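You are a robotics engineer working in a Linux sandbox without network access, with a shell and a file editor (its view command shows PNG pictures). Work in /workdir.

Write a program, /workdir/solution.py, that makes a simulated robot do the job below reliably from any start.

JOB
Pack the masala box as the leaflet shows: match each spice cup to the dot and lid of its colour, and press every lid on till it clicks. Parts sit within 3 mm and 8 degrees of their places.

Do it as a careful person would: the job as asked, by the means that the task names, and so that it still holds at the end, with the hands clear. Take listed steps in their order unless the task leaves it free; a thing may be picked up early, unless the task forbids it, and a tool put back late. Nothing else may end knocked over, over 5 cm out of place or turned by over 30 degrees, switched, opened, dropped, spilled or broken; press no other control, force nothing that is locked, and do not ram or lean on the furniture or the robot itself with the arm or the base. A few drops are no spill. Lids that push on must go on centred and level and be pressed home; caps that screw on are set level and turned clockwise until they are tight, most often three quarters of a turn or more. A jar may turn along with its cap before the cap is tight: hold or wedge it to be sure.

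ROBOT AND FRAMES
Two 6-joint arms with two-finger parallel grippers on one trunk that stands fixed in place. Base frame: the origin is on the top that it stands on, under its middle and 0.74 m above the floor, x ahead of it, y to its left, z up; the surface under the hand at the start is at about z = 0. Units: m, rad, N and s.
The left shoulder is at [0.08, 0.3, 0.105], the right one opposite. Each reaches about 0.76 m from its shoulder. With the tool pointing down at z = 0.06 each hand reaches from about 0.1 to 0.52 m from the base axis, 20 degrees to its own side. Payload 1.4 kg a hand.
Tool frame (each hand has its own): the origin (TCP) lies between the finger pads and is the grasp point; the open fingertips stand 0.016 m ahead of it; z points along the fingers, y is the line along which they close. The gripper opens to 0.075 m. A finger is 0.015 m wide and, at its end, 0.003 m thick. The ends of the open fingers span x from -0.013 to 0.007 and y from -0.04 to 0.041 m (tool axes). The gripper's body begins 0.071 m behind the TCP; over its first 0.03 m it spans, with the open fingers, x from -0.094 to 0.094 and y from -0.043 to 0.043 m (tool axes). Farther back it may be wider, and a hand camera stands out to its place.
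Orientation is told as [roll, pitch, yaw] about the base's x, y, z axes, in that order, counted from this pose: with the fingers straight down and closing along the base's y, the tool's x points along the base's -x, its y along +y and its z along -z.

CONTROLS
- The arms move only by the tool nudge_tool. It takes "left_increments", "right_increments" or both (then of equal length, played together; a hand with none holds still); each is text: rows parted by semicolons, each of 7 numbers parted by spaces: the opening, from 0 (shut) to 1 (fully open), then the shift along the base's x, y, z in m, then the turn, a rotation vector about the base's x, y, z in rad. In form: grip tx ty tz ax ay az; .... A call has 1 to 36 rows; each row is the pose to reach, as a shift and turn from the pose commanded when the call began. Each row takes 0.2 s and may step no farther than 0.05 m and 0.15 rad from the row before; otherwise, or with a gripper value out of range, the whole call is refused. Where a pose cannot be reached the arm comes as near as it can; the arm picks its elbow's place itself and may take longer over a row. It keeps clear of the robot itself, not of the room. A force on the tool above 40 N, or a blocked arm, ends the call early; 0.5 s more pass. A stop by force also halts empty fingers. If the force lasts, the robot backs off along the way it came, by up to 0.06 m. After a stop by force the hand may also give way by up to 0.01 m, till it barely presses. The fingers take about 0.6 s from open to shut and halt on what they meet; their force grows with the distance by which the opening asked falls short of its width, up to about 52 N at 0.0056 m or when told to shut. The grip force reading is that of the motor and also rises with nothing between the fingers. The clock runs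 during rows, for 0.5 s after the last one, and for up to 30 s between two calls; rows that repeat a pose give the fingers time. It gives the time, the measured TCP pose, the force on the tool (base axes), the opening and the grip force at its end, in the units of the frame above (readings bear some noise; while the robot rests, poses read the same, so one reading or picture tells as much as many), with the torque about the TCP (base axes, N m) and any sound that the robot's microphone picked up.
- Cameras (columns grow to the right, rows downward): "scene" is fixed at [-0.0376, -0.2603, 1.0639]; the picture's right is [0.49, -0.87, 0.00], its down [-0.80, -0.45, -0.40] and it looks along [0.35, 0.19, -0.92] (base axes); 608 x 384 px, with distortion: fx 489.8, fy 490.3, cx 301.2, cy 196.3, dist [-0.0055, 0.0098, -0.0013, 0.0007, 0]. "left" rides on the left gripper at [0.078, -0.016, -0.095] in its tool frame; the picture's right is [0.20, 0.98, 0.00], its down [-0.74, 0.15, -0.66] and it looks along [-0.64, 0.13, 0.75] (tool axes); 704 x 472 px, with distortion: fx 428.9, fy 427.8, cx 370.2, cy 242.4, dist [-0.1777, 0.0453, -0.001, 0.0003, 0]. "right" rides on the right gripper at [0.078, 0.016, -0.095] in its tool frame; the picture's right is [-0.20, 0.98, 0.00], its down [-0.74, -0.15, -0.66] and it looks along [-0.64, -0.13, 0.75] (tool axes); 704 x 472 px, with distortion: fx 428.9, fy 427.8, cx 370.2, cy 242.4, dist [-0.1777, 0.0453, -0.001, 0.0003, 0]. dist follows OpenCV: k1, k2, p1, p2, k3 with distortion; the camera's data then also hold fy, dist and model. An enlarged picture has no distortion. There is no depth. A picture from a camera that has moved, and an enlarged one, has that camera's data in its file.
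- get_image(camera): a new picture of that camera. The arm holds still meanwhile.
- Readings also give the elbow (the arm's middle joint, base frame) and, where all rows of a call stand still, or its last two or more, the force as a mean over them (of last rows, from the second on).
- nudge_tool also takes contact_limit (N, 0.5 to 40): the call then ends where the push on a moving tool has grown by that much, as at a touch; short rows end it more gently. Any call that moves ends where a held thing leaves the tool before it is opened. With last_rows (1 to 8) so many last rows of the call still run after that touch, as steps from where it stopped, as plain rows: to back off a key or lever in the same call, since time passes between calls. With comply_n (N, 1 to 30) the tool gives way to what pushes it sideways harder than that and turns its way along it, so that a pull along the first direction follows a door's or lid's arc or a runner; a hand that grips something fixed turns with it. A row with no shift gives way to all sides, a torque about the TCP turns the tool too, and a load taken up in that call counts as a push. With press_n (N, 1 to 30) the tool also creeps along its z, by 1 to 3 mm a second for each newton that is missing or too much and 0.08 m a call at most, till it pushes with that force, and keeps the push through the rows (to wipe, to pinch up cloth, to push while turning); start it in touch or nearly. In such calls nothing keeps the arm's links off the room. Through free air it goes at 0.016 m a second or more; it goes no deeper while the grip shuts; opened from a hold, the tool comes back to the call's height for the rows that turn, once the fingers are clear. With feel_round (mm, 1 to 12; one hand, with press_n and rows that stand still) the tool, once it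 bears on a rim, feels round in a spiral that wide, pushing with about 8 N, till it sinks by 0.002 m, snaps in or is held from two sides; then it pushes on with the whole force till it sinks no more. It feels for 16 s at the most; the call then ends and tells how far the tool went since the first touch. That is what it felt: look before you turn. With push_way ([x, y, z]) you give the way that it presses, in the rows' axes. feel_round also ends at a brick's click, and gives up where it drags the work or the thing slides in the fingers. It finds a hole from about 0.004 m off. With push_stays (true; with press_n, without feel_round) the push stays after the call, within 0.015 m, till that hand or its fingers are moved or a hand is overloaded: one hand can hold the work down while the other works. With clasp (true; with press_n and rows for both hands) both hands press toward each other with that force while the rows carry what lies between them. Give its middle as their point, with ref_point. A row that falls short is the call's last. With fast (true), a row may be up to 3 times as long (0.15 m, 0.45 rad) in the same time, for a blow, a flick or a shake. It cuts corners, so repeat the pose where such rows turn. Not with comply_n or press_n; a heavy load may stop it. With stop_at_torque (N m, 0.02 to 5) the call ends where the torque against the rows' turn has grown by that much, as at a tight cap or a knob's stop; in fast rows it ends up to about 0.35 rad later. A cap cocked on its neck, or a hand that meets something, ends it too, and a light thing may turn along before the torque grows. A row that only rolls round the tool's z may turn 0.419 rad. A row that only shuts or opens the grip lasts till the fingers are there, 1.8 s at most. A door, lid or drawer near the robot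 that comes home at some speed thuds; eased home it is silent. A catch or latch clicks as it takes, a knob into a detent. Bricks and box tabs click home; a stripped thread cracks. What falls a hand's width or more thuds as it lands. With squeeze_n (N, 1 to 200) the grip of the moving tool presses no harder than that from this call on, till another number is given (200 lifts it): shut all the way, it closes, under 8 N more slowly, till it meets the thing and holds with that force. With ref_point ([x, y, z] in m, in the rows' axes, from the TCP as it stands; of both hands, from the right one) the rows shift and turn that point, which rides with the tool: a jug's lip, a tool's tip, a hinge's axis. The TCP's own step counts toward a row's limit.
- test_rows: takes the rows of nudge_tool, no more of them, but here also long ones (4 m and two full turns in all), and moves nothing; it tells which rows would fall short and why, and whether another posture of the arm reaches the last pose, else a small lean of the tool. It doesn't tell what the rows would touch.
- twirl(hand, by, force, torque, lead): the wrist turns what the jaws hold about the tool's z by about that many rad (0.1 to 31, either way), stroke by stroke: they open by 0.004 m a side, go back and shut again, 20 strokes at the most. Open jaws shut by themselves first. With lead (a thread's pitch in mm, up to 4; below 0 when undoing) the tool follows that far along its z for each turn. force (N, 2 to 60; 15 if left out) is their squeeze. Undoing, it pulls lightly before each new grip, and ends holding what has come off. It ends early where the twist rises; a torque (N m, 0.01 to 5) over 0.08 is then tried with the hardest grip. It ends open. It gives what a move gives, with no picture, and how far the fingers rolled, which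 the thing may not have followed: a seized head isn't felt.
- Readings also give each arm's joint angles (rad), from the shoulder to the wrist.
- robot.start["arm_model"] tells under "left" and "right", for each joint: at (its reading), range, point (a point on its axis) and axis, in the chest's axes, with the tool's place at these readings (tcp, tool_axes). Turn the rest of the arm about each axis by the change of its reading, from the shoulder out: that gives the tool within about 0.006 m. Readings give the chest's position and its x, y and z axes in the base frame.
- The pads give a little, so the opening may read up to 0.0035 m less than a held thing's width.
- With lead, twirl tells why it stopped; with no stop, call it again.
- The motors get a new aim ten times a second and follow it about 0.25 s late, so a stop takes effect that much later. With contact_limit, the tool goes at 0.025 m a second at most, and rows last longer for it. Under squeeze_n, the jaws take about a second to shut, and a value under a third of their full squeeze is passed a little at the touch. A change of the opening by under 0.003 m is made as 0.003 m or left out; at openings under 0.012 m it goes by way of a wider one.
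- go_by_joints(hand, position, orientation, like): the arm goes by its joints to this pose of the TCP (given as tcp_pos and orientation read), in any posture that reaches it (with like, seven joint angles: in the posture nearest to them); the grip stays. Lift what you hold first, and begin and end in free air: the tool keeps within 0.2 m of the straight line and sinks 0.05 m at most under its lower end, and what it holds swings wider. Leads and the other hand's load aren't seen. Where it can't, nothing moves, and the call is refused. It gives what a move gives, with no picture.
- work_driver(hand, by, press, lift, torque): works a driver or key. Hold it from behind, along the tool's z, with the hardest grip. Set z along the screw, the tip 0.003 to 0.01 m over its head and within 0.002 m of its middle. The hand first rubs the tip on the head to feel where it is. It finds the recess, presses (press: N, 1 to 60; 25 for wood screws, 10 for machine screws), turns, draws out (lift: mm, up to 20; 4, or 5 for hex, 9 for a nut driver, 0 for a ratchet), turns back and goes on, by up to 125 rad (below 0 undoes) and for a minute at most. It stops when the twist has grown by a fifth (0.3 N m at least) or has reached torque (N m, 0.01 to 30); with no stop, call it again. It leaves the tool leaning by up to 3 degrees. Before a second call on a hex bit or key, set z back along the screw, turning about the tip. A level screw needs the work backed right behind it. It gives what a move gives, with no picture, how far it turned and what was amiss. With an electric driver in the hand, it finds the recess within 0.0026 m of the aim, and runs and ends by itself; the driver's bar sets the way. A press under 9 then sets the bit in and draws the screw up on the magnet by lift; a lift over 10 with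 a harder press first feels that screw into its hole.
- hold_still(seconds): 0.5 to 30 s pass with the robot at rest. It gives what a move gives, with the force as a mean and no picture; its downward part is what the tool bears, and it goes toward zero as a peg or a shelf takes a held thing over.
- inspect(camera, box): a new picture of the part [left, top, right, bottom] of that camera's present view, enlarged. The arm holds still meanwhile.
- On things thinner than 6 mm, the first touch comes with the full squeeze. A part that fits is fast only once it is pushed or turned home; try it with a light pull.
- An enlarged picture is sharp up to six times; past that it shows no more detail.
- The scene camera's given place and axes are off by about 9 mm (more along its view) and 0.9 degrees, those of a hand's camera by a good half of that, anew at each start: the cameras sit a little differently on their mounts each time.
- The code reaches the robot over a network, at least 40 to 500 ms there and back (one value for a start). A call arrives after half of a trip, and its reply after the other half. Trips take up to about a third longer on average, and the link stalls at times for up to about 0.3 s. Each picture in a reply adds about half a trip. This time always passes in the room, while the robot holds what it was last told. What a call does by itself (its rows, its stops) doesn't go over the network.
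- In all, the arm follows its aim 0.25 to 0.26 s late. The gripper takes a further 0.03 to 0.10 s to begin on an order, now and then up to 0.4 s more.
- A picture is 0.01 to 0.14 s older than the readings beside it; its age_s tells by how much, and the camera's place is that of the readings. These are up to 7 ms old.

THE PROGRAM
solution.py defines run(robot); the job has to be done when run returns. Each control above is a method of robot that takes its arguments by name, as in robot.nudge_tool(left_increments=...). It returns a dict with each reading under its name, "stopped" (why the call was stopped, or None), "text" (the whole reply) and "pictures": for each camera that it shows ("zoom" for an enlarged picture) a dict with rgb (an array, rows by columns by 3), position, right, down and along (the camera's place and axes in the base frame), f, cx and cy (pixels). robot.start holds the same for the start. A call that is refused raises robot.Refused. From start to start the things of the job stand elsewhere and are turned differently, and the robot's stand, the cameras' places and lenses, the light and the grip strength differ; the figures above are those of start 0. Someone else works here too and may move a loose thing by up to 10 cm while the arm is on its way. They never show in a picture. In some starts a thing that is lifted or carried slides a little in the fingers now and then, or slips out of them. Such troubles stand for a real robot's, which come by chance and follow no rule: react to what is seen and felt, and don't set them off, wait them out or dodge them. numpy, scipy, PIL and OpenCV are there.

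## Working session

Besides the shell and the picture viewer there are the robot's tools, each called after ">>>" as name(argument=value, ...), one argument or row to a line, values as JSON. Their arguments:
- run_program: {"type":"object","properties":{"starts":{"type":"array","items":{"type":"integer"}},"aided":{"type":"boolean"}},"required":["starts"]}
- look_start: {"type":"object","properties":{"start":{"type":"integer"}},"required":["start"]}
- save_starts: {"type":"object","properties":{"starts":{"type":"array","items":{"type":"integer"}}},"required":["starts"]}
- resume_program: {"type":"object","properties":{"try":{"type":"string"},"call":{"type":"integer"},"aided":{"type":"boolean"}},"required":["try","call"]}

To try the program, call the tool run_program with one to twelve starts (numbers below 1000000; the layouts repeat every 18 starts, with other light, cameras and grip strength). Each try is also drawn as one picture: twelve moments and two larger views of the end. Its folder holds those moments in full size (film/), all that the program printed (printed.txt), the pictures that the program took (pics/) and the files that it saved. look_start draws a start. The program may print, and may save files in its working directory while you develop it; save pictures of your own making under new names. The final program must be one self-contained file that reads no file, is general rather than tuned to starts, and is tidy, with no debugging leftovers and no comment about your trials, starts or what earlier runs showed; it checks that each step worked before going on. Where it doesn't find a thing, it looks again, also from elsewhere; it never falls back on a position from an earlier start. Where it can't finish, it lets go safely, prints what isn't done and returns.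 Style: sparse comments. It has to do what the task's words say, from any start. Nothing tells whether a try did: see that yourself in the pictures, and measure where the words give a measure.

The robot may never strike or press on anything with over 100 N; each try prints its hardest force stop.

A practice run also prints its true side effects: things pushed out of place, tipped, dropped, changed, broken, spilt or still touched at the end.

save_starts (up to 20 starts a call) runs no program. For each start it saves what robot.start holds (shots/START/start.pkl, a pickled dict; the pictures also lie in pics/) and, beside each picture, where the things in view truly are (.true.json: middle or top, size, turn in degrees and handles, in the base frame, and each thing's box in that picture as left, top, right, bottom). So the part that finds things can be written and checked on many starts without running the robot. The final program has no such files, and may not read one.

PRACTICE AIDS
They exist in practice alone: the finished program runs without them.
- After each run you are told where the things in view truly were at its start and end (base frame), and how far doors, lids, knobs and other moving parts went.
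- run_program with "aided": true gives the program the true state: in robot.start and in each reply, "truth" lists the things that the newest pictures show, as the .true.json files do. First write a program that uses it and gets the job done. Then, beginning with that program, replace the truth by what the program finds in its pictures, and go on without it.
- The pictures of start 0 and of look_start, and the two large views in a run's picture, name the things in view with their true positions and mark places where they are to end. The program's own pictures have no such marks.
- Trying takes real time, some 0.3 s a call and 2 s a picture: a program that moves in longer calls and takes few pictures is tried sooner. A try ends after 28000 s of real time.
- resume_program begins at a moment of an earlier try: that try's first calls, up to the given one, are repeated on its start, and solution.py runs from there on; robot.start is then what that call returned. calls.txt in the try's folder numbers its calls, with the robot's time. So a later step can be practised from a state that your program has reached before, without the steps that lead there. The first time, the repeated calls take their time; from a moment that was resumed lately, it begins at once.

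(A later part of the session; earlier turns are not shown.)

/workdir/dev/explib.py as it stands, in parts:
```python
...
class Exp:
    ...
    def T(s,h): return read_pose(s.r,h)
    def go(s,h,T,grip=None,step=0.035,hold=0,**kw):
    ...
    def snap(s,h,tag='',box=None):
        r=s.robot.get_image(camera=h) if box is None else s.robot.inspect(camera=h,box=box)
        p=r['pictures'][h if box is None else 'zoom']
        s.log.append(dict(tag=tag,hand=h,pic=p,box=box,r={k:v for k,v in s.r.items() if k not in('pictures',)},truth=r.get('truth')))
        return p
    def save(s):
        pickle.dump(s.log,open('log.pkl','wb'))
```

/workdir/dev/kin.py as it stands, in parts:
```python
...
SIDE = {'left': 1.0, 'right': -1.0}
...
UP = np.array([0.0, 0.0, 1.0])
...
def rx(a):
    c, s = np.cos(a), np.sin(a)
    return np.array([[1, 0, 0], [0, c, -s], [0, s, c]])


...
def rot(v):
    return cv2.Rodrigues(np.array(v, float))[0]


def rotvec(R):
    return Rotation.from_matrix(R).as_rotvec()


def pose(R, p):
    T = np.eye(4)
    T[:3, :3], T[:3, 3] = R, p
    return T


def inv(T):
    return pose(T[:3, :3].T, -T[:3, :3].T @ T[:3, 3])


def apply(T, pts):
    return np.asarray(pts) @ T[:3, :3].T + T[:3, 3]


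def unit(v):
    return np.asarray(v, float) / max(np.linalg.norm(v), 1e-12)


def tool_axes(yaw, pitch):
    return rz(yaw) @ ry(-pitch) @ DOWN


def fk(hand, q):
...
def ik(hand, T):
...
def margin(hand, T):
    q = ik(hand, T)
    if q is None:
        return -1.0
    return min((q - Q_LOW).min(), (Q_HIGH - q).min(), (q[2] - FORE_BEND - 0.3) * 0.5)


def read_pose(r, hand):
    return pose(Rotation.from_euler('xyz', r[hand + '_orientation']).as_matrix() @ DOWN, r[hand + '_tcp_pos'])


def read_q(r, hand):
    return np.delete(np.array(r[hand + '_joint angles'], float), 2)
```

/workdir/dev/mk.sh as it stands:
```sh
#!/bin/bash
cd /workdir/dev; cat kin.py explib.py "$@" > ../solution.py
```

```bash
cd /workdir; ls runs/004_start9; cat > dev/cam.py <<'E'


class View:
    def __init__(self, pic):
        self.rgb = np.ascontiguousarray(pic['rgb'])
        u, _, vt = np.linalg.svd(np.array([pic['right'], pic['down'], pic['along']], float).T)
        self.T = pose(u @ vt, pic['position'])
        self.f = np.array([pic['f'], pic.get('fy', pic['f'])], float)
        self.c = np.array([pic['cx'], pic['cy']], float)
        self.dist = np.array(pic['dist'] if pic.get('dist') is not None else np.zeros(5), float)
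        self.h, self.w = self.rgb.shape[:2]

    def pixels(self, pts):
        z = np.maximum(pts[..., 2], 1e-3)
        x, y = pts[..., 0] / z, pts[..., 1] / z
        k1, k2, p1, p2, k3 = self.dist
        r2 = np.minimum(x * x + y * y, 4.0)
        g = 1 + r2 * (k1 + r2 * (k2 + r2 * k3))
        u = x * g + 2 * p1 * x * y + p2 * (r2 + 2 * x * x)
        v = y * g + 2 * p2 * x * y + p1 * (r2 + 2 * y * y)
        return np.stack([u, v], -1) * self.f + self.c

    def project(self, pts):
        return self.pixels(apply(inv(self.T), pts))

    def rays(self, px):
        K = np.array([[self.f[0], 0, self.c[0]], [0, self.f[1], self.c[1]], [0, 0, 1]])
        stop = (cv2.TERM_CRITERIA_COUNT, 20, 0)
        n = cv2.undistortPointsIter(np.array(px, float).reshape(-1, 1, 2), K, self.dist, None, None, stop)
        return np.c_[n.reshape(-1, 2), np.ones(len(n))]

    def on_plane(self, px, z):
        d = self.rays(px) @ self.T[:3, :3].T
        return self.T[:3, 3] + d * ((z - self.T[2, 3]) / d[:, 2])[:, None]
E
cat > dev/tl.py <<'E'
import sys,os,pickle,glob,json
exec(open('/workdir/dev/kin.py').read()); exec(open('/workdir/dev/cam.py').read())
from scipy.optimize import least_squares
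np.set_printoptions(precision=4,suppress=True,linewidth=170)
def sheet(ims,cols,name,scale=1.0):
    ims=[cv2.resize(np.ascontiguousarray(i[...,::-1]),None,fx=scale,fy=scale,interpolation=cv2.INTER_AREA if scale<1 else cv2.INTER_CUBIC) for i in ims]
    h=max(i.shape[0] for i in ims);w=max(i.shape[1] for i in ims)
    rows=(len(ims)+cols-1)//cols
    S=np.zeros((rows*h,cols*w,3),np.uint8)
    for k,i in enumerate(ims):
        S[k//cols*h:k//cols*h+i.shape[0],k%cols*w:k%cols*w+i.shape[1]]=i
    cv2.imwrite('/workdir/tmp/'+name+'.png',S)
E
python3 - <<'E'
exec(open('/workdir/dev/tl.py').read())
L=pickle.load(open('/workdir/runs/004_start9/log.pkl','rb'))
sheet([l['pic']['rgb'] for l in L[::3]][:9],3,'m',0.7)
E
```

```text
calls.txt
film
film.png
log.pkl
pics
printed.txt
solution.py
```

View /workdir/tmp/m.png

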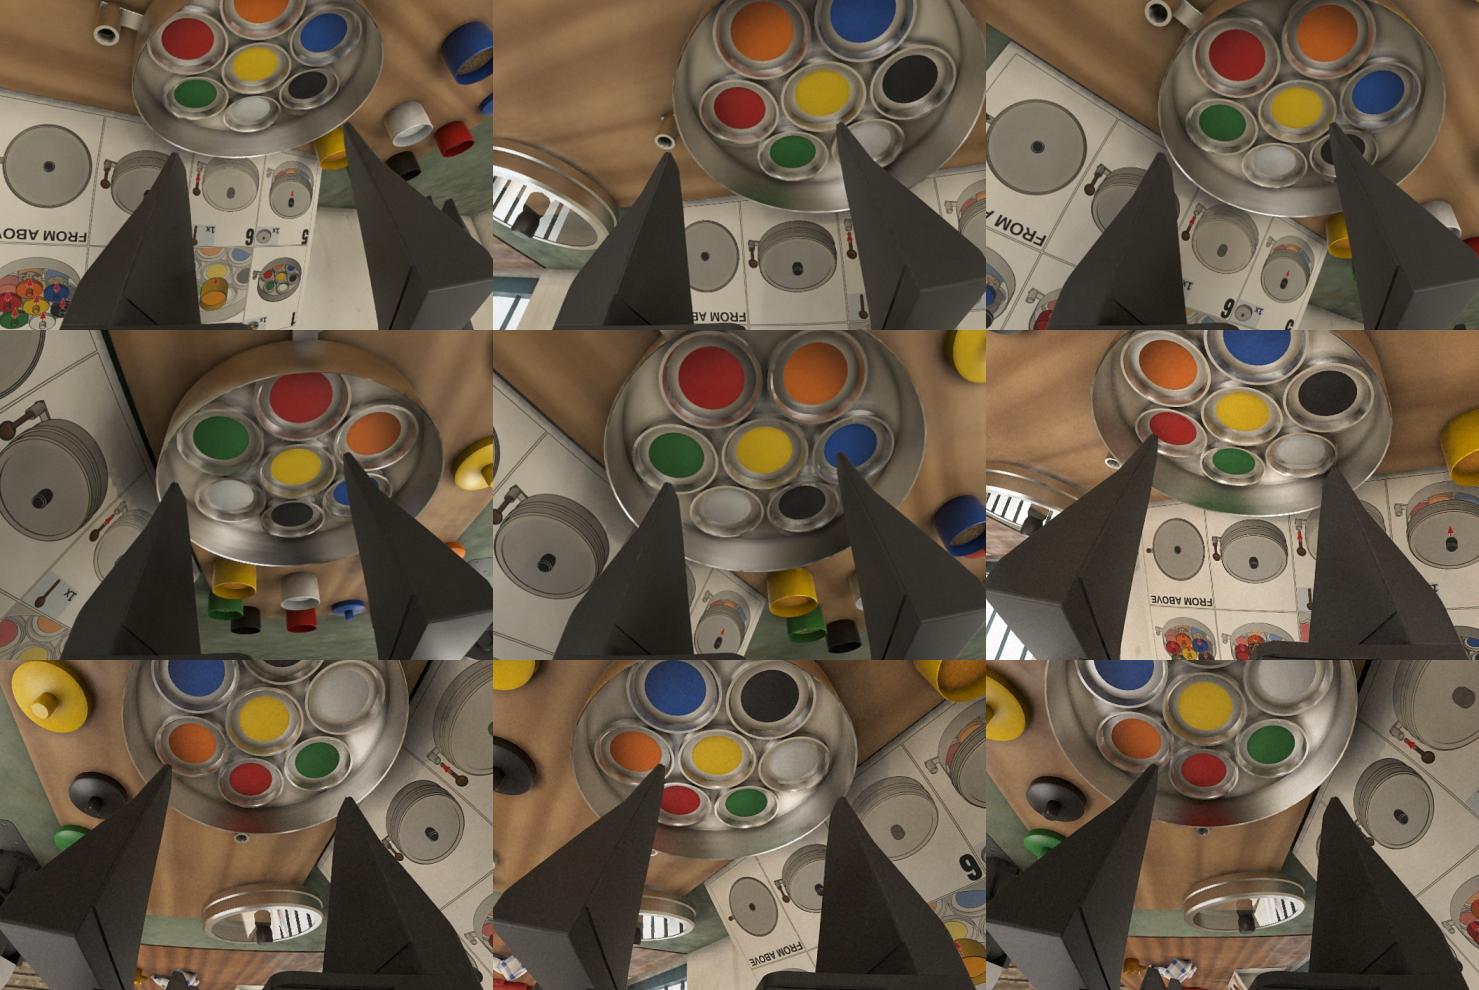

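```bash
cd /workdir; python3 - <<'E'
import json
for t in json.load(open('shots/15/pics/000_right.true.json'))['things']+json.load(open('shots/15/pics/000_scene.true.json'))['things']:
    if 'box' in t['name'] or 'board' in t['name']: print(t)
E
cat > dev/a1.py <<'E'
exec(open('/workdir/dev/tl.py').read())
import sys
run,bx,by=sys.argv[1],float(sys.argv[2]),float(sys.argv[3])
L=[l for l in pickle.load(open(f'/workdir/runs/{run}/log.pkl','rb')) if l['tag']=='box']
ANG={'red':-90,'green':-30,'blue':150,'orange':-150}
HUE={'yellow':(20,32,170),'red':(172,185,150),'green':(50,80,80),'blue':(100,120,100),'orange':(7,16,170)}
def centre(c,P=0.063):
    if c=='yellow': return np.array([0,0,0.])
    a=np.radians(ANG[c]); return P*np.array([np.cos(a),np.sin(a),0])
out=[]
for l in L:
    v=View(l['pic']); hsv=cv2.cvtColor(cv2.GaussianBlur(v.rgb,(0,0),0.8),cv2.COLOR_RGB2HSV).astype(int)
    pts={}
    for c,(a,b,s) in HUE.items():
        H=hsv[...,0]
        m=((((H-a)%180)<=b-a)&(hsv[...,1]>s)).astype(np.uint8)
        pr=v.project(centre(c)+[bx,by,0.015])
        best=None
        for k in cv2.findContours(m,cv2.RETR_EXTERNAL,cv2.CHAIN_APPROX_NONE)[0]:
            if cv2.contourArea(k)<800: continue
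            d=np.linalg.norm(k[:,0].mean(0)-pr)
            if d<75 and (best is None or d<best[0]): best=(d,k[:,0].astype(float))
        if best:
            k=best[1]; cen=k.mean(0)
            lab=cv2.GaussianBlur(v.rgb.astype(np.float32),(0,0),0.7); 
            k=k[(k[:,1]>6)&(k[:,0]>6)][::3]
            n=(k-cen)/np.linalg.norm(k-cen,axis=1)[:,None]
            ts=np.arange(-5,5.01,0.25)
            S=(k[:,None]+n[:,None]*ts[None,:,None]).astype(np.float32)
            I=cv2.remap(lab,S[...,0],S[...,1],cv2.INTER_LINEAR)
            d=I[:,0]-I[:,-1]
            f=((I-I[:,-1:])*d[:,None]).sum(-1)/(d*d).sum(-1)[:,None]
            t=np.clip(f,0,1).sum(1)*0.25-5.125
            pts[c]=v.rays(k+n*t[:,None])
    out.append((l,v,pts))
def res1(x,v,pts,P,r):
    T=pose(rot(x[:3])@v.T[:3,:3],v.T[:3,3]+x[3:6]);R=[]
    for c,d in pts.items():
        d=d@T[:3,:3].T; t=(0.0155-T[2,3])/d[:,2]
        p=T[:3,3]+d*t[:,None]-centre(c,P)-[bx,by,0.0155]
        R.append((np.linalg.norm(p,axis=1)-r)/t*429)
    return np.concatenate(R)
D=[]
for l,v,pts in out:
    x=np.r_[np.zeros(6),0.02]
    for fs in [5,1,0.3]:
        s=least_squares(lambda x:res1(x,v,pts,0.063,x[6]),x,loss='cauchy',f_scale=fs,x_scale=0.01);x=s.x
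    T=pose(rot(x[:3])@v.T[:3,:3],v.T[:3,3]+x[3:6])
    M=read_pose(l['r'],l['hand']); X=inv(M)@v.T; Mt=T@inv(X)
    print(l['hand'],len(pts),'r %.2f'%(x[6]*1e3),'res %.2f'%np.median(abs(s.fun)),'rot',np.round(np.degrees(x[:3]),2),'cam',np.round(x[3:6]*1e3,1),'tcp',np.round((Mt[:3,3]-M[:3,3])*1e3,1),np.round(read_q(l['r'],l['hand']),2))
    D.append((l['hand'],read_q(l['r'],l['hand']),X,T,l['r']))
pickle.dump(D,open(f'/workdir/tmp/D_{run}.pkl','wb'))
print(X)
E
python3 dev/a1.py 004_start9 0.38 -0.034
```

```text
{'name': 'masala box lid', 'centre': [0.432, -0.538, 0.042], 'size': [0.21, 0.21, 0.06], 'yaw': -5.0, 'tilt': 0, 'foot_top_z': [0.012, 0.072], 'box': [-12, 58, 185, 340]}
{'name': 'masala box', 'centre': [0.43, -0.184, 0.032], 'size': [0.229, 0.2, 0.04], 'yaw': -90.0, 'tilt': 0, 'foot_top_z': [0.012, 0.052], 'box': [369, -36, 755, 289]}
{'name': 'spice parts board', 'centre': [0.38, -0.17, 0.017], 'size': [0.8, 0.32, 0.034], 'yaw': -90.0, 'tilt': 0, 'foot_top_z': [0.0, 0.034], 'box': [-13, -9, 755, 302]}
{'name': 'masala box lid', 'centre': [0.432, -0.538, 0.042], 'size': [0.21, 0.21, 0.06], 'yaw': -5.0, 'tilt': 0, 'foot_top_z': [0.012, 0.072], 'box': [339, 232, 400, 281]}
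{'name': 'masala box', 'centre': [0.43, -0.184, 0.032], 'size': [0.229, 0.2, 0.04], 'yaw': -90.0, 'tilt': 0, 'foot_top_z': [0.012, 0.052], 'box': [269, 186, 322, 226]}
{'name': 'spice parts board', 'centre': [0.38, -0.17, 0.017], 'size': [0.8, 0.32, 0.034], 'yaw': -90.0, 'tilt': 0, 'foot_top_z': [0.0, 0.034], 'box': [190, 158, 395, 297]}
right 5 r 19.78 res 0.15 rot [-1.01  0.66  1.52] cam [  3.7 -20.1  -4.4] tcp [  1.2 -18.7  -6.6] [ 0.64  0.07  1.64  1.01  1.43 -0.08]
right 5 r 19.78 res 0.17 rot [-0.32  1.03  1.43] cam [  6.3 -19.2  -4.1] tcp [  2.5 -19.2  -5. ] [ 0.61  0.42  1.37  1.23  1.42 -0.93]
right 5 r 19.80 res 0.13 rot [-1.16  0.89  1.51] cam [  3.1 -21.9  -5.3] tcp [  1.6 -20.4  -7.3] [0.75 0.23 1.54 1.03 1.68 0.46]
right 5 r 19.80 res 0.12 rot [-0.71  1.05  1.55] cam [  1.1 -19.9  -3.6] tcp [  0.4 -18.6  -4.9] [0.71 0.5  1.2  1.41 1.71 0.79]
right 5 r 19.80 res 0.16 rot [-0.2   1.01  1.45] cam [  6.6 -17.2  -5.2] tcp [  2.9 -17.8  -5.3] [ 0.55  0.55  1.12  1.37  1.26 -1.32]
right 5 r 19.81 res 0.15 rot [-1.33  1.07  1.5 ] cam [  0.4 -19.6  -6.4] tcp [  0.6 -19.2  -6.5] [0.82 0.41 1.38 1.27 1.8  1.3 ]
right 5 r 19.79 res 0.11 rot [-0.68  1.11  1.57] cam [  4.6 -20.4  -3.4] tcp [  1.5 -19.4  -5.5] [ 0.7   0.46  1.22  1.32  1.65 -0.23]
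right 4 r 19.81 res 0.16 rot [-1.4   1.13  1.36] cam [  1.4 -20.5  -5.4] tcp [  1.2 -19.7  -6.3] [0.84 0.37 1.27 1.36 1.91 1.04]
right 4 r 19.77 res 0.13 rot [-1.09  1.16  1.5 ] cam [  1.5 -20.8  -4.1] tcp [  0.9 -19.4  -5.6] [0.81 0.47 1.09 1.45 1.86 0.86]
right 4 r 19.78 res 0.13 rot [-0.47  1.15  1.53] cam [  7.  -17.7  -4.4] tcp [  2.9 -18.2  -5.3] [ 0.58  0.49  1.27  1.27  1.42 -1.12]
right 5 r 19.73 res 0.25 rot [-0.33  0.78  1.59] cam [  5.6 -18.4  -5.1] tcp [  1.8 -18.1  -6. ] [ 0.48  0.19  1.64  1.08  1.25 -1.03]
right 5 r 19.82 res 0.10 rot [-0.66  1.24  1.46] cam [  7.4 -19.4  -3.9] tcp [  3.4 -19.8  -5.4] [ 0.76  0.51  1.22  1.31  1.61 -0.79]
right 5 r 19.82 res 0.11 rot [-0.45  0.95  1.51] cam [  6.3 -20.1  -3.3] tcp [  2.9 -19.7  -4.6] [ 0.7   0.61  1.1   1.39  1.51 -0.49]
right 5 r 19.79 res 0.14 rot [-1.53  0.98  1.43] cam [  1.  -19.6  -6.7] tcp [  0.9 -19.2  -7.1] [0.85 0.38 1.27 1.33 1.81 1.16]
left 5 r 19.82 res 0.13 rot [1.84 0.57 0.84] cam [ 9.9 -9.4 -4.1] tcp [ 8.9 -5.7 -4.3] [0.9  0.46 1.25 1.2  1.76 1.  ]
left 5 r 19.82 res 0.13 rot [1.77 0.88 0.88] cam [  8.  -14.7  -1.6] tcp [  7.8 -11.4  -4.5] [0.82 0.28 1.51 0.97 1.6  0.22]
left 4 r 19.85 res 0.15 rot [1.84 0.56 1.13] cam [ 10.2 -12.5  -2. ] tcp [ 9.6 -8.2 -3.1] [0.85 0.67 0.88 1.46 1.78 0.53]
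left 5 r 19.83 res 0.14 rot [1.75 0.82 1.  ] cam [  6.7 -16.1  -1.3] tcp [  6.8 -12.6  -4.3] [0.81 0.31 1.38 1.1  1.65 0.02]
left 5 r 19.79 res 0.13 rot [1.78 0.51 1.23] cam [  1.3 -17.3  -1.4] tcp [  2.5 -14.4  -4.5] [ 0.81  0.59  0.93  1.44  1.49 -0.79]
left 5 r 19.85 res 0.14 rot [1.93 0.67 1.09] cam [  9.7 -13.6  -2.6] tcp [ 9.6 -9.4 -4.9] [0.9  0.44 1.28 1.12 1.68 0.38]
left 5 r 19.78 res 0.21 rot [1.83 1.27 0.97] cam [  0.4 -18.9   1.1] tcp [  1.1 -17.   -2.6] [ 0.57  0.46  1.25  1.24  1.16 -0.98]
left 5 r 19.83 res 0.16 rot [1.71 0.75 0.93] cam [  5.1 -18.2  -1. ] tcp [  5.4 -14.9  -4. ] [ 0.79  0.39  1.32  1.17  1.62 -0.33]
left 5 r 19.82 res 0.17 rot [1.82 0.83 1.14] cam [  5.3 -17.2  -0.8] tcp [  6.  -13.8  -4.3] [ 0.79  0.34  1.41  1.03  1.6  -0.34]
left 5 r 19.83 res 0.14 rot [1.86 0.45 1.05] cam [11.7 -8.3 -3.9] tcp [10.7 -4.3 -3.8] [0.97 0.45 1.27 1.22 1.85 1.06]
left 5 r 19.81 res 0.14 rot [1.8  0.78 0.92] cam [ -0.3 -19.   -1. ] tcp [  0.3 -16.5  -4.3] [ 0.75  0.63  0.9   1.38  1.46 -0.92]
left 5 r 19.82 res 0.16 rot [1.79 0.63 1.12] cam [ -1.4 -17.7  -2.9] tcp [ -0.7 -15.2  -5.4] [ 0.83  0.65  0.91  1.47  1.53 -1.15]
left 5 r 19.81 res 0.14 rot [1.91 0.17 1.05] cam [10.6 -6.9 -5.1] tcp [ 9.5 -3.1 -3.7] [1.02 0.53 1.02 1.47 1.9  1.35]
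left 5 r 19.82 res 0.14 rot [1.83 0.65 0.9 ] cam [ -0.7 -19.2  -1.6] tcp [ -0.1 -16.6  -4.6] [ 0.79  0.69  0.84  1.42  1.5  -0.98]
[[ 0.2025 -0.7368 -0.6451  0.0777]
 [ 0.9793  0.1532  0.1324 -0.0159]
 [ 0.0013 -0.6586  0.7525 -0.0942]
 [ 0.      0.      0.      1.    ]]
```

```bash
cd /workdir; sed -i 's/0.063,x/0.0636,x/' dev/a1.py; python3 dev/a1.py 004_start9 0.38 -0.0195 >/dev/null; cat > dev/a2.py <<'E'
exec(open('/workdir/dev/tl.py').read())
D=pickle.load(open(f'/workdir/tmp/D_{sys.argv[1]}.pkl','rb'))
for h in ['right','left']:
    d=[x for x in D if x[0]==h]
    def err(x,mode):
        R=[]
        for _,q,X,T,r in d:
            M=read_pose(r,h); q=ik(h,M)
            dq=x[6:12] if 'j' in mode else 0
            F=fk(h,q+dq)
            if 'b' in mode:
                B=np.array([0.06,0.3*SIDE[h],0]); Rb=rot(x[12:15]); F=pose(Rb,B-Rb@B+x[15:18])@F
            C=F@pose(rot(x[:3]),x[3:6])@X
            R.append(np.r_[np.degrees(rotvec(C[:3,:3]@T[:3,:3].T))*4,(C[:3,3]-T[:3,3])*1e3])
        return np.array(R)
    for mode in ['','j','b','jb']:
        s=least_squares(lambda x:np.r_[err(x,mode).ravel(),x*10],np.zeros(18),x_scale=0.01)
        e=err(s.x,mode); x=s.x
        print(h,mode,'rms deg',(e[:,:3]/4).std(0).round(2),'mm',np.sqrt((e[:,3:]**2).mean(0)).round(2),'| he',np.degrees(x[:3]).round(2),(x[3:6]*1e3).round(1),'dq',np.degrees(x[6:12]).round(2),'base',np.degrees(x[12:15]).round(2),(x[15:]*1e3).round(1))
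E
python3 dev/a2.py 004_start9
```

```text
right  rms deg [0.68 0.39 0.07] mm [2.3  2.11 0.85] | he [-0.25  0.65 -1.53] [ 3.9 -3.7  3.4] dq [0. 0. 0. 0. 0. 0.] base [0. 0. 0.] [0. 0. 0.]
right j rms deg [0.1  0.1  0.06] mm [0.43 0.48 0.65] | he [-0.22 -0.22 -1.05] [ 1.8 -0.9 -1.1] dq [-0.62  1.02 -0.39  0.76 -0.18 -1.05] base [0. 0. 0.] [0. 0. 0.]
right b rms deg [0.13 0.1  0.07] mm [0.53 0.43 0.86] | he [-0.15 -0.37 -1.78] [ 2.  -1.6 -0.7] dq [ 0.  0.  0. -0.  0.  0.] base [-0.84  1.24 -0.27] [-2.4 -4.   5.6]
right jb rms deg [0.1  0.07 0.06] mm [0.34 0.31 0.44] | he [-0.09 -0.27 -0.75] [ 2.4 -0.5 -0.4] dq [-0.03 -0.15  0.67  0.54 -0.63 -0.75] base [-0.59  0.03 -0.03] [ 6.3 -2.9  0.9]
left  rms deg [0.5  0.96 0.12] mm [2.6  2.33 1.46] | he [-0.62  1.35 -0.74] [-2.7  4.7  3.5] dq [0. 0. 0. 0. 0. 0.] base [0. 0. 0.] [0. 0. 0.]
left j rms deg [0.06 0.07 0.14] mm [0.47 0.63 0.53] | he [-0.07  0.06 -0.24] [-7.3  1.7  0.7] dq [-0.37  0.63 -0.22  1.38  0.82  0.23] base [0. 0. 0.] [0. 0. 0.]
left b rms deg [0.08 0.15 0.11] mm [0.57 0.64 0.97] | he [-0.09 -0.08 -0.95] [-6.7  1.   3.7] dq [ 0.  0. -0. -0.  0. -0.] base [1.98 0.63 0.09] [-1.3 11.2 13. ]
left jb rms deg [0.06 0.07 0.12] mm [0.43 0.5  0.31] | he [-0.19  0.05 -0.55] [-6.7  1.3  0.5] dq [ 0.07 -0.09  0.11  1.79  0.25  0.54] base [ 0.42 -0.41 -0.07] [ 7.7  2.2 -3. ]
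```

```bash
cd /workdir
cat >> dev/explib.py <<'E'
    def X(s,h):
        return inv(read_pose(s.robot.start,h))@View(s.robot.start['pictures'][h]).T
    def look(s,h,target,yaw,pitch,dist,roll=0):
        X=s.X(h); R=tool_axes(yaw,pitch)@rx(roll)
        along=R@X[:3,2]
        if True:
            a=R@unit(np.array([0,0,0.04])-X[:3,3]); along=a
        cam=np.array(target)-along*dist
        T=pose(R,cam-R@X[:3,3])
        print('look',h,np.round(T[:3,3],3),'cam',np.round(cam,3),'margin %.2f'%margin(h,T))
        return T
    def zoom(s,h,target,size,tag):
        p=s.snap(h,tag+'_full')
        v=View(p); c=v.project(np.array(target)); d=apply(inv(v.T),target)[2]
        w=size/d*v.f[0]/2; hh=w*472/704
        b=[max(0,c[0]-w),max(0,c[1]-hh),min(704,c[0]+w),min(472,c[1]+hh)]
        s.snap(h,tag,box=[int(x) for x in b])
E
sed -i 's/cat kin.py explib.py/cat kin.py cam.py explib.py/' dev/mk.sh
cat > dev/e2.py <<'E'
def run(robot):
    e=Exp(robot)
    h='right'
    sp=[0.271,-0.13,0.06]; lid=[0.228,-0.029,0.022]; big=[0.448,-0.119,0.04]
    e.go(h,pose(tool_axes(0.5,0.4),[0.35,-0.28,0.15]))
    e.go(h,e.look(h,sp,1.1,0.75,0.2)); e.zoom(h,sp,0.19,'spoon')
    e.go(h,e.look(h,big,0.6,0.75,0.29)); e.zoom(h,big,0.26,'big')
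    e.go(h,pose(tool_axes(0.5,0.4),[0.33,-0.2,0.17]))
    e.go(h,e.look(h,big,0.5,0.1,0.25)); e.zoom(h,big,0.28,'big')
    e.go(h,e.look(h,sp,-0.3,0.0,0.22)); e.zoom(h,sp,0.16,'spoon')
    e.go(h,e.look(h,lid,1.2,0.2,0.24)); e.zoom(h,lid,0.11,'lid')
    e.go(h,pose(tool_axes(1.3,0.5),[0.19,-0.1,0.15]))
    e.go(h,e.look(h,lid,1.25,0.7,0.2)); e.zoom(h,lid,0.10,'lid')
    e.go(h,pose(tool_axes(1.3,0.5),[0.19,-0.1,0.16]))
    e.go(h,pose(tool_axes(0.5,0.4),[0.33,-0.28,0.17]))
    h='left'
    box=np.array([0.43,0.2305,0.02])
    e.go(h,pose(tool_axes(0,0.1),[0.33,0.42,0.15]))
    for yaw,p,d in [(-0.2,0.1,0.21),(-1.2,0.1,0.21),(0.8,0.1,0.21),(-0.2,0.55,0.25),(-1.3,0.3,0.22)]:
        e.go(h,e.look(h,box,yaw,p,d)); e.snap(h,'box')
        if p>0.2 or yaw==-0.2: e.zoom(h,box,0.11,'seat')
    hol=[0.43,0.2305-0.121,0.035]
    for yaw,p,d in [(-0.5,0.1,0.19),(-0.5,0.6,0.23)]:
        e.go(h,e.look(h,hol,yaw,p,d)); e.zoom(h,hol,0.1,'holder')
    cup=[0.4,0.4,0.03]
    e.go(h,pose(tool_axes(0,0.1),[0.33,0.35,0.15]))
    for yaw,p,d in [(0.3,0.0,0.19),(0.2,0.6,0.22)]:
        e.go(h,e.look(h,cup,yaw,p,d)); e.zoom(h,cup,0.11,'cup')
    e.save()
E
dev/mk.sh e2.py; cat > dev/dry.py <<'E'
import pickle,sys
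exec(open('/workdir/solution.py').read())
class R: start=pickle.load(open(f'/workdir/shots/{sys.argv[1]}/start.pkl','rb'))
Exp.go=lambda s,h,T,**k:print('   go',h,np.round(T[:3,3],3),round(margin(h,T),2)); Exp.zoom=Exp.snap=Exp.save=lambda *a,**k:None
run(R)
E
python3 dev/dry.py 8 | grep -v '^look.*xx'
```

```text
   go right [ 0.35 -0.28  0.15] 0.48
look right [ 0.237 -0.189  0.102] cam [ 0.168 -0.291  0.118] margin 0.58
   go right [ 0.237 -0.189  0.102] 0.58
look right [ 0.314 -0.196  0.107] cam [ 0.205 -0.253  0.123] margin 0.66
   go right [ 0.314 -0.196  0.107] 0.66
   go right [ 0.33 -0.2   0.17] 0.43
look right [ 0.393 -0.139  0.154] cam [ 0.309 -0.169  0.241] margin 0.06
   go right [ 0.393 -0.139  0.154] 0.06
look right [ 0.243 -0.115  0.154] cam [ 0.172 -0.078  0.249] margin 0.10
   go right [ 0.243 -0.115  0.154] 0.1
look right [ 0.198 -0.085  0.123] cam [ 0.15  -0.169  0.2  ] margin 0.41
   go right [ 0.198 -0.085  0.123] 0.41
   go right [ 0.19 -0.1   0.15] 0.54
look right [ 0.203 -0.09   0.067] cam [ 0.151 -0.201  0.089] margin 0.52
   go right [ 0.203 -0.09   0.067] 0.52
   go right [ 0.19 -0.1   0.16] 0.5
   go right [ 0.33 -0.28  0.17] 0.39
   go left [0.33 0.42 0.15] 0.19
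look left [0.394 0.232 0.104] cam [0.306 0.233 0.19 ] margin 0.33
   go left [0.394 0.232 0.104] 0.33
look left [0.412 0.262 0.104] cam [0.366 0.336 0.19 ] margin 0.28
   go left [0.412 0.262 0.104] 0.28
look left [0.409 0.201 0.104] cam [0.361 0.128 0.19 ] margin 0.26
   go left [0.409 0.201 0.104] 0.26
look left [0.327 0.241 0.099] cam [0.211 0.248 0.139] margin 0.80
   go left [0.327 0.241 0.099] 0.8
look left [0.408 0.285 0.102] cam [0.365 0.379 0.169] margin 0.34
   go left [0.408 0.285 0.102] 0.34
look left [0.407 0.118 0.103] cam [0.324 0.145 0.189] margin 0.23
   go left [0.407 0.118 0.103] 0.23
look left [0.348 0.146 0.1  ] cam [0.238 0.187 0.134] margin 0.80
   go left [0.348 0.146 0.1  ] 0.8
   go left [0.33 0.35 0.15] 0.2
look left [0.385 0.391 0.1  ] cam [0.316 0.353 0.194] margin 0.23
   go left [0.385 0.391 0.1  ] 0.23
look left [0.322 0.377 0.091] cam [0.211 0.338 0.125] margin 0.73
   go left [0.322 0.377 0.091] 0.73
```

>>> run_program(
  starts=[8],
)

```text
start 8: the program ran to its end; ended at 47 s after 53 calls; force stops 0; side effects: none; picture: runs/005_start8/film.png
truly, at the start (base frame, m): turmeric cup middle [0.495, 0.4, 0.03], turned -90.0 degrees; chilli cup middle [0.4, 0.58, 0.03], turned -90.0 degrees; fennel cup middle [0.495, 0.49, 0.03], turned -90.0 degrees; salt cup middle [0.4, 0.4, 0.03], turned -90.0 degrees; mustard cup middle [0.495, 0.58, 0.03], turned -90.0 degrees; cumin cup middle [0.203, 0.509, 0.025], turned 76.0 degrees; coriander cup middle [0.407, 0.51, 0.03], turned 5.0 degrees; spice spoon middle [0.271, -0.13, 0.059], turned -90.0 degrees; spice cup lid middle [0.249, 0.291, 0.025], turned 49.0 degrees; spice cup lid middle [0.313, 0.478, 0.025], turned -172.0 degrees; spice cup lid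 middle [0.265, 0.05, 0.025], turned -90.0 degrees; spice cup lid middle [0.228, -0.029, 0.025], turned 1.0 degrees; spice cup lid middle [0.273, 0.151, 0.025], turned 83.0 degrees; spice cup lid middle [0.313, 0.588, 0.025], turned -98.0 degrees; spice cup lid middle [0.207, 0.398, 0.021], turned 80.0 degrees; masala box lid middle [0.448, -0.119, 0.042], turned 6.0 degrees
truly, at the end (base frame, m): turmeric cup middle [0.495, 0.4, 0.03], turned -90.0 degrees; chilli cup middle [0.4, 0.58, 0.03], turned -90.0 degrees; fennel cup middle [0.495, 0.49, 0.03], turned -90.0 degrees; salt cup middle [0.4, 0.4, 0.03], turned -90.0 degrees; mustard cup middle [0.495, 0.58, 0.03], turned -90.0 degrees; cumin cup middle [0.203, 0.509, 0.025], turned 76.0 degrees; coriander cup middle [0.407, 0.51, 0.03], turned 5.0 degrees; spice spoon middle [0.271, -0.13, 0.059], turned -90.0 degrees; spice cup lid middle [0.249, 0.291, 0.025], turned 49.0 degrees; spice cup lid middle [0.313, 0.478, 0.025], turned -172.0 degrees; spice cup lid middle [0.265, 0.05, 0.025], turned -90.0 degrees; spice cup lid middle [0.228, -0.029, 0.025], turned 1.0 degrees; spice cup lid middle [0.273, 0.151, 0.025], turned 83.0 degrees; spice cup lid middle [0.313, 0.588, 0.025], turned -98.0 degrees; spice cup lid middle [0.207, 0.398, 0.021], turned 80.0 degrees; masala box lid middle [0.448, -0.119, 0.042], turned 6.0 degrees
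look right [ 0.237 -0.189  0.102] cam [ 0.168 -0.291  0.118] margin 0.58
look right [ 0.314 -0.196  0.107] cam [ 0.205 -0.253  0.123] margin 0.66
look right [ 0.393 -0.139  0.154] cam [ 0.309 -0.169  0.241] margin 0.06
look right [ 0.243 -0.115  0.154] cam [ 0.172 -0.078  0.249] margin 0.10
look right [ 0.198 -0.085  0.123] cam [ 0.15  -0.169  0.2  ] margin 0.41
look right [ 0.203 -0.09   0.067] cam [ 0.151 -0.201  0.089] margin 0.52
look left [0.394 0.232 0.104] cam [0.306 0.233 0.19 ] margin 0.33
look left [0.412 0.262 0.104] cam [0.366 0.336 0.19 ] margin 0.28
look left [0.409 0.201 0.104] cam [0.361 0.128 0.19 ] margin 0.26
look left [0.327 0.241 0.099] cam [0.211 0.248 0.139] margin 0.80
look left [0.408 0.285 0.102] cam [0.365 0.379 0.169] margin 0.34
look left [0.407 0.118 0.103] cam [0.324 0.145 0.189] margin 0.23
look left [0.348 0.146 0.1  ] cam [0.238 0.187 0.134] margin 0.80
look left [0.385 0.391 0.1  ] cam [0.316 0.353 0.194] margin 0.23
look left [0.322 0.377 0.091] cam [0.211 0.338 0.125] margin 0.73
```

```bash
cd /workdir; python3 - <<'E'
exec(open('/workdir/dev/tl.py').read())
L=pickle.load(open(sorted(glob.glob('/workdir/runs/*/log.pkl'))[-1],'rb'))
Z=[l for l in L if l['box']]
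print([(i,l['tag']) for i,l in enumerate(L) if l['box']])
sheet([l['pic']['rgb'] for l in Z[:6]],2,'m',1)
sheet([l['pic']['rgb'] for l in Z[6:] if l is not Z[8]],2,'m1',1)
E
```

```text
[(1, 'spoon'), (3, 'big'), (5, 'big'), (7, 'spoon'), (9, 'lid'), (11, 'lid'), (14, 'seat'), (19, 'seat'), (22, 'seat'), (24, 'holder'), (26, 'holder'), (28, 'cup'), (30, 'cup')]
```

View /workdir/tmp/m.png

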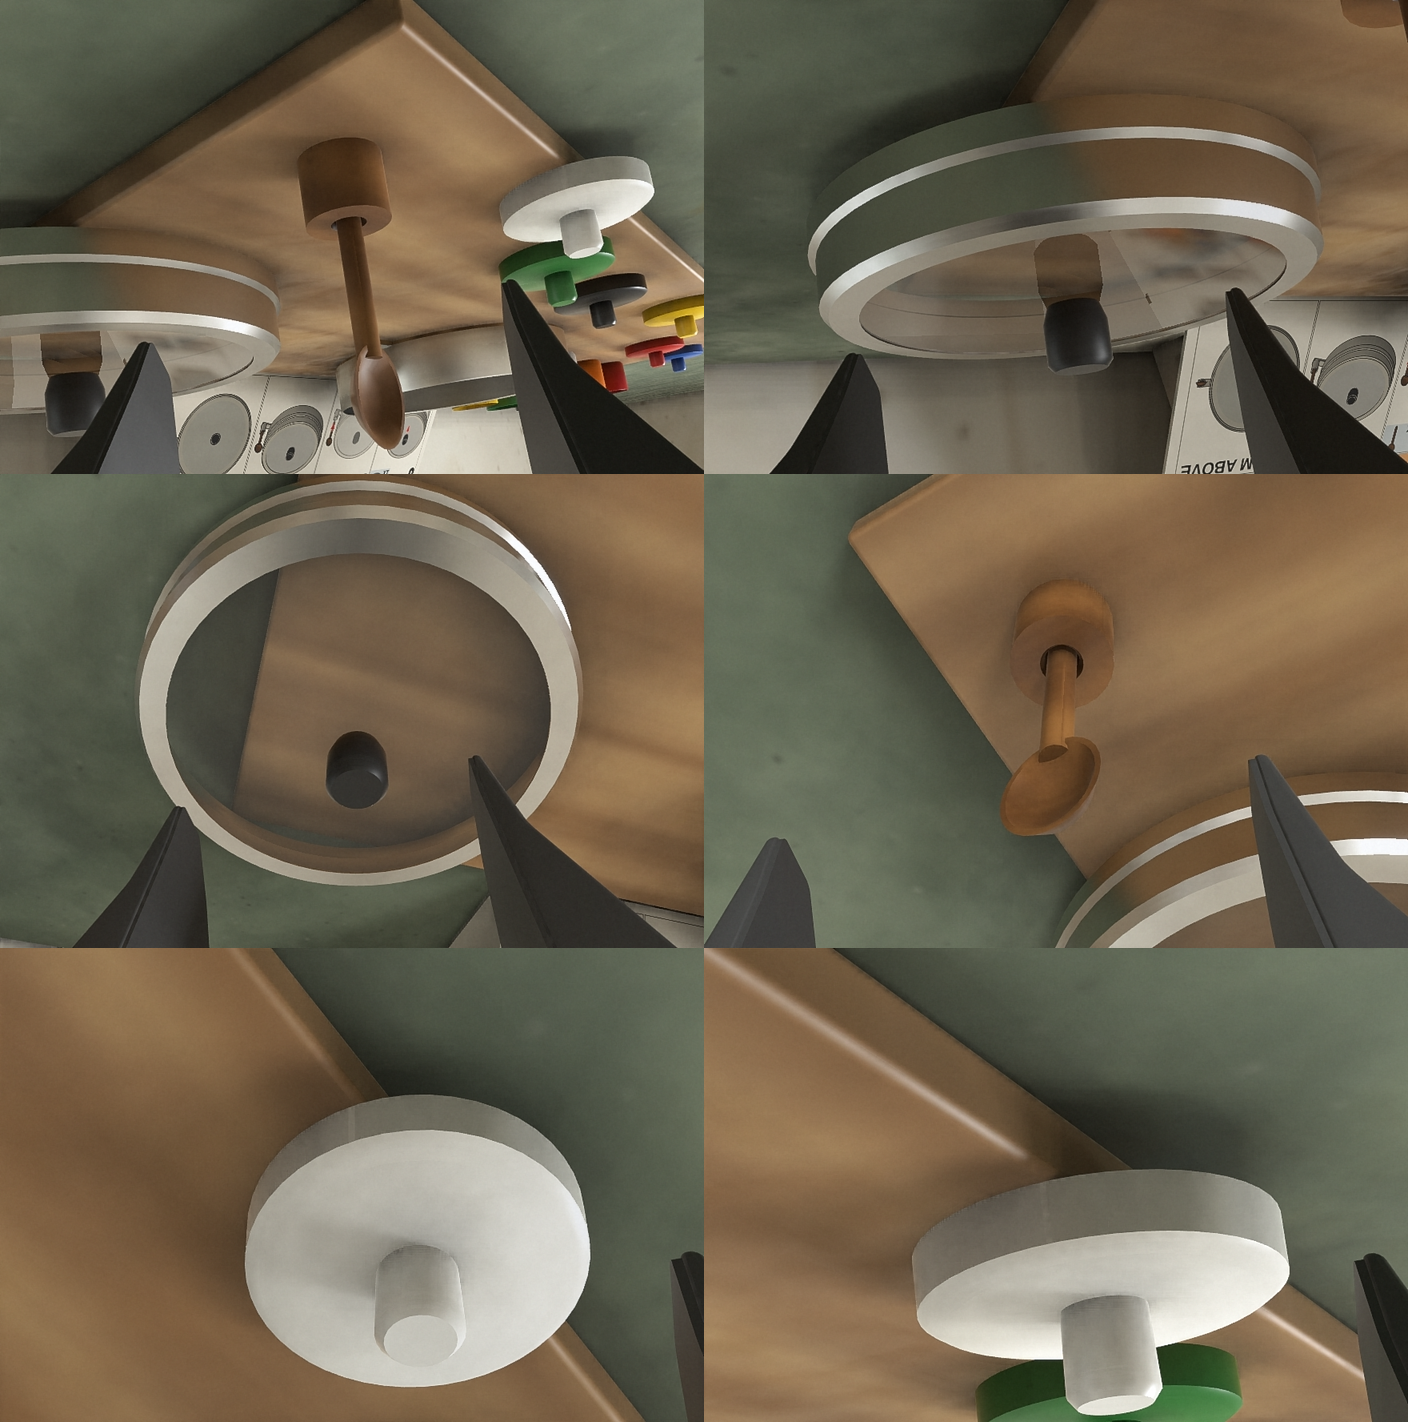

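View /workdir/tmp/m1.png

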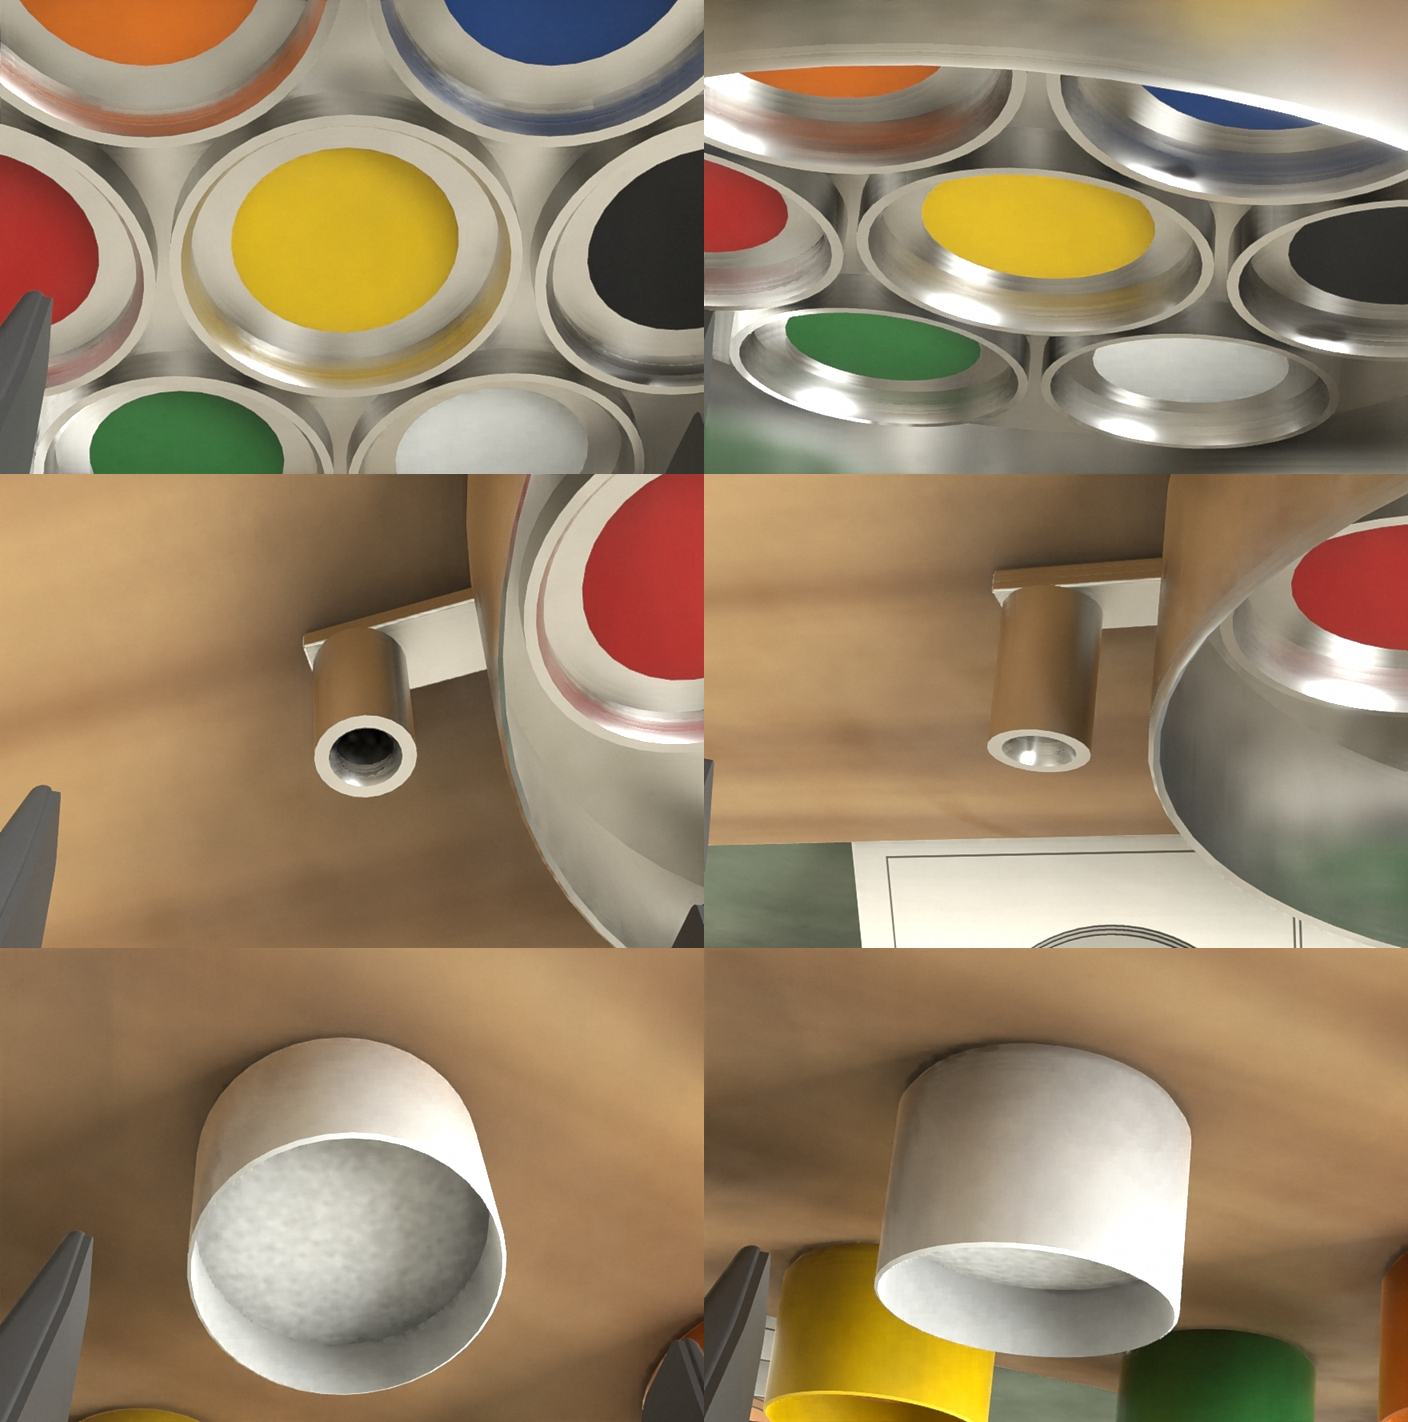

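```bash
cd /workdir
cat > dev/e3.py <<'E'
def run(robot):
    e=Exp(robot); h='left'
    S=View(robot.start['pictures']['scene'])
    P=np.array([0.27,0.52,0.10])
    d=unit(P+[0,0,0.08]-S.T[:3,3])
    z=unit(-UP-d*(-UP@d))
    for name,R in [('x',np.c_[d,np.cross(z,d),z]),('y',np.c_[np.cross(-d,z),-d,z]),('y',np.c_[np.cross(d,z),d,z]),('x',np.c_[-d,np.cross(z,-d),z])]:
        T=pose(R,P); print(name,margin(h,T))
        if margin(h,T)<0: continue
        e.go(h,T); e.go(h,T)
        c=S.project(apply(T,[0,0,-0.07]))
        for g in ([1,0.19,0] if name=='x' else [1]):
            e.go(h,T,grip=g,hold=4); print(g,e.r['left_width'])
            e.snap('scene','g'+name,box=[int(c[0]-135),int(c[1]-85),int(c[0]+135),int(c[1]+85)])
            e.snap(h,'f')
    e.save()
E
dev/mk.sh e3.py
```

```text
(no output)
```

>>> run_program(
  starts=[12],
)

```text
start 12: the program ran to its end; ended at 27 s after 27 calls; force stops 0; side effects: none; picture: runs/006_start12/film.png
truly, at the start (base frame, m): turmeric cup middle [0.495, 0.0, 0.03], turned -90.0 degrees; chilli cup middle [0.422, 0.171, 0.03], turned 161.0 degrees; fennel cup middle [0.505, 0.123, 0.03], turned -10.0 degrees; salt cup middle [0.405, -0.013, 0.03], turned -141.0 degrees; mustard cup middle [0.516, 0.246, 0.025], turned 116.0 degrees; cumin cup middle [0.305, 0.0, 0.03], turned -90.0 degrees; coriander cup middle [0.425, 0.094, 0.03], turned 91.0 degrees; spice spoon middle [0.271, -0.53, 0.059], turned -90.0 degrees; spice cup lid middle [0.235, -0.18, 0.025], turned 1.0 degrees; spice cup lid middle [0.229, 0.105, 0.025], turned 101.0 degrees; spice cup lid middle [0.265, -0.35, 0.025], turned -90.0 degrees; spice cup lid middle [0.249, -0.435, 0.025], turned 114.0 degrees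; spice cup lid middle [0.221, -0.27, 0.025], turned 115.0 degrees; spice cup lid middle [0.289, 0.224, 0.025], turned -167.0 degrees; spice cup lid middle [0.208, -0.098, 0.022], turned -103.0 degrees; masala box lid middle [0.427, -0.531, 0.042], turned 80.0 degrees
truly, at the end (base frame, m): turmeric cup middle [0.495, 0.0, 0.03], turned -90.0 degrees; chilli cup middle [0.422, 0.171, 0.03], turned 161.0 degrees; fennel cup middle [0.505, 0.123, 0.03], turned -10.0 degrees; salt cup middle [0.405, -0.013, 0.03], turned -141.0 degrees; mustard cup middle [0.516, 0.246, 0.025], turned 116.0 degrees; cumin cup middle [0.305, 0.0, 0.03], turned -90.0 degrees; coriander cup middle [0.425, 0.094, 0.03], turned 91.0 degrees; spice spoon middle [0.271, -0.53, 0.059], turned -90.0 degrees; spice cup lid middle [0.235, -0.18, 0.025], turned 1.0 degrees; spice cup lid middle [0.229, 0.105, 0.025], turned 101.0 degrees; spice cup lid middle [0.265, -0.35, 0.025], turned -90.0 degrees; spice cup lid middle [0.249, -0.435, 0.025], turned 114.0 degrees; spice cup lid middle [0.221, -0.27, 0.025], turned 115.0 degrees; spice cup lid middle [0.289, 0.224, 0.025], turned -167.0 degrees; spice cup lid middle [0.208, -0.098, 0.022], turned -103.0 degrees; masala box lid middle [0.427, -0.531, 0.042], turned 80.0 degrees
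x 0.31194664863448995
1 0.0749
0.19 0.0144
0 0.0
y 0.2864511071964977
1 0.0749
y -0.9692194224126154
x 0.3264881562628703
1 0.0749
0.19 0.0142
0 0.0
```

```bash
cd /workdir; python3 - <<'E'
exec(open('/workdir/dev/tl.py').read())
L=pickle.load(open(sorted(glob.glob('/workdir/runs/*/log.pkl'))[-1],'rb'))
ims=[]
for l in L:
    if l['hand']!='scene': continue
    v=View(l['pic']); T=read_pose(l['r'],'left')
    a,b=np.meshgrid(np.arange(-0.11,0.11,0.0004),np.arange(-0.2,0.03,0.0004))
    P=np.stack([a*(l['tag']=='gy'),a*(l['tag']=='gx'),b],-1)
    px=v.project(apply(T,P)).astype(np.float32)
    im=cv2.remap(v.rgb,px[...,0],px[...,1],cv2.INTER_CUBIC); im=(255*(im/255)**0.6).astype(np.uint8)
    for k in range(0,600,25):
        for j in range(0,600,25): cv2.circle(im,(k,j),1,(255,0,0) if (k!=275 or j!=500) else (0,0,255),-1)
    ims.append(im); print(l['tag'])
sheet(ims[:4],2,'m',1.2)
E
```

```text
gx
gx
gx
gy
gx
gx
gx
```

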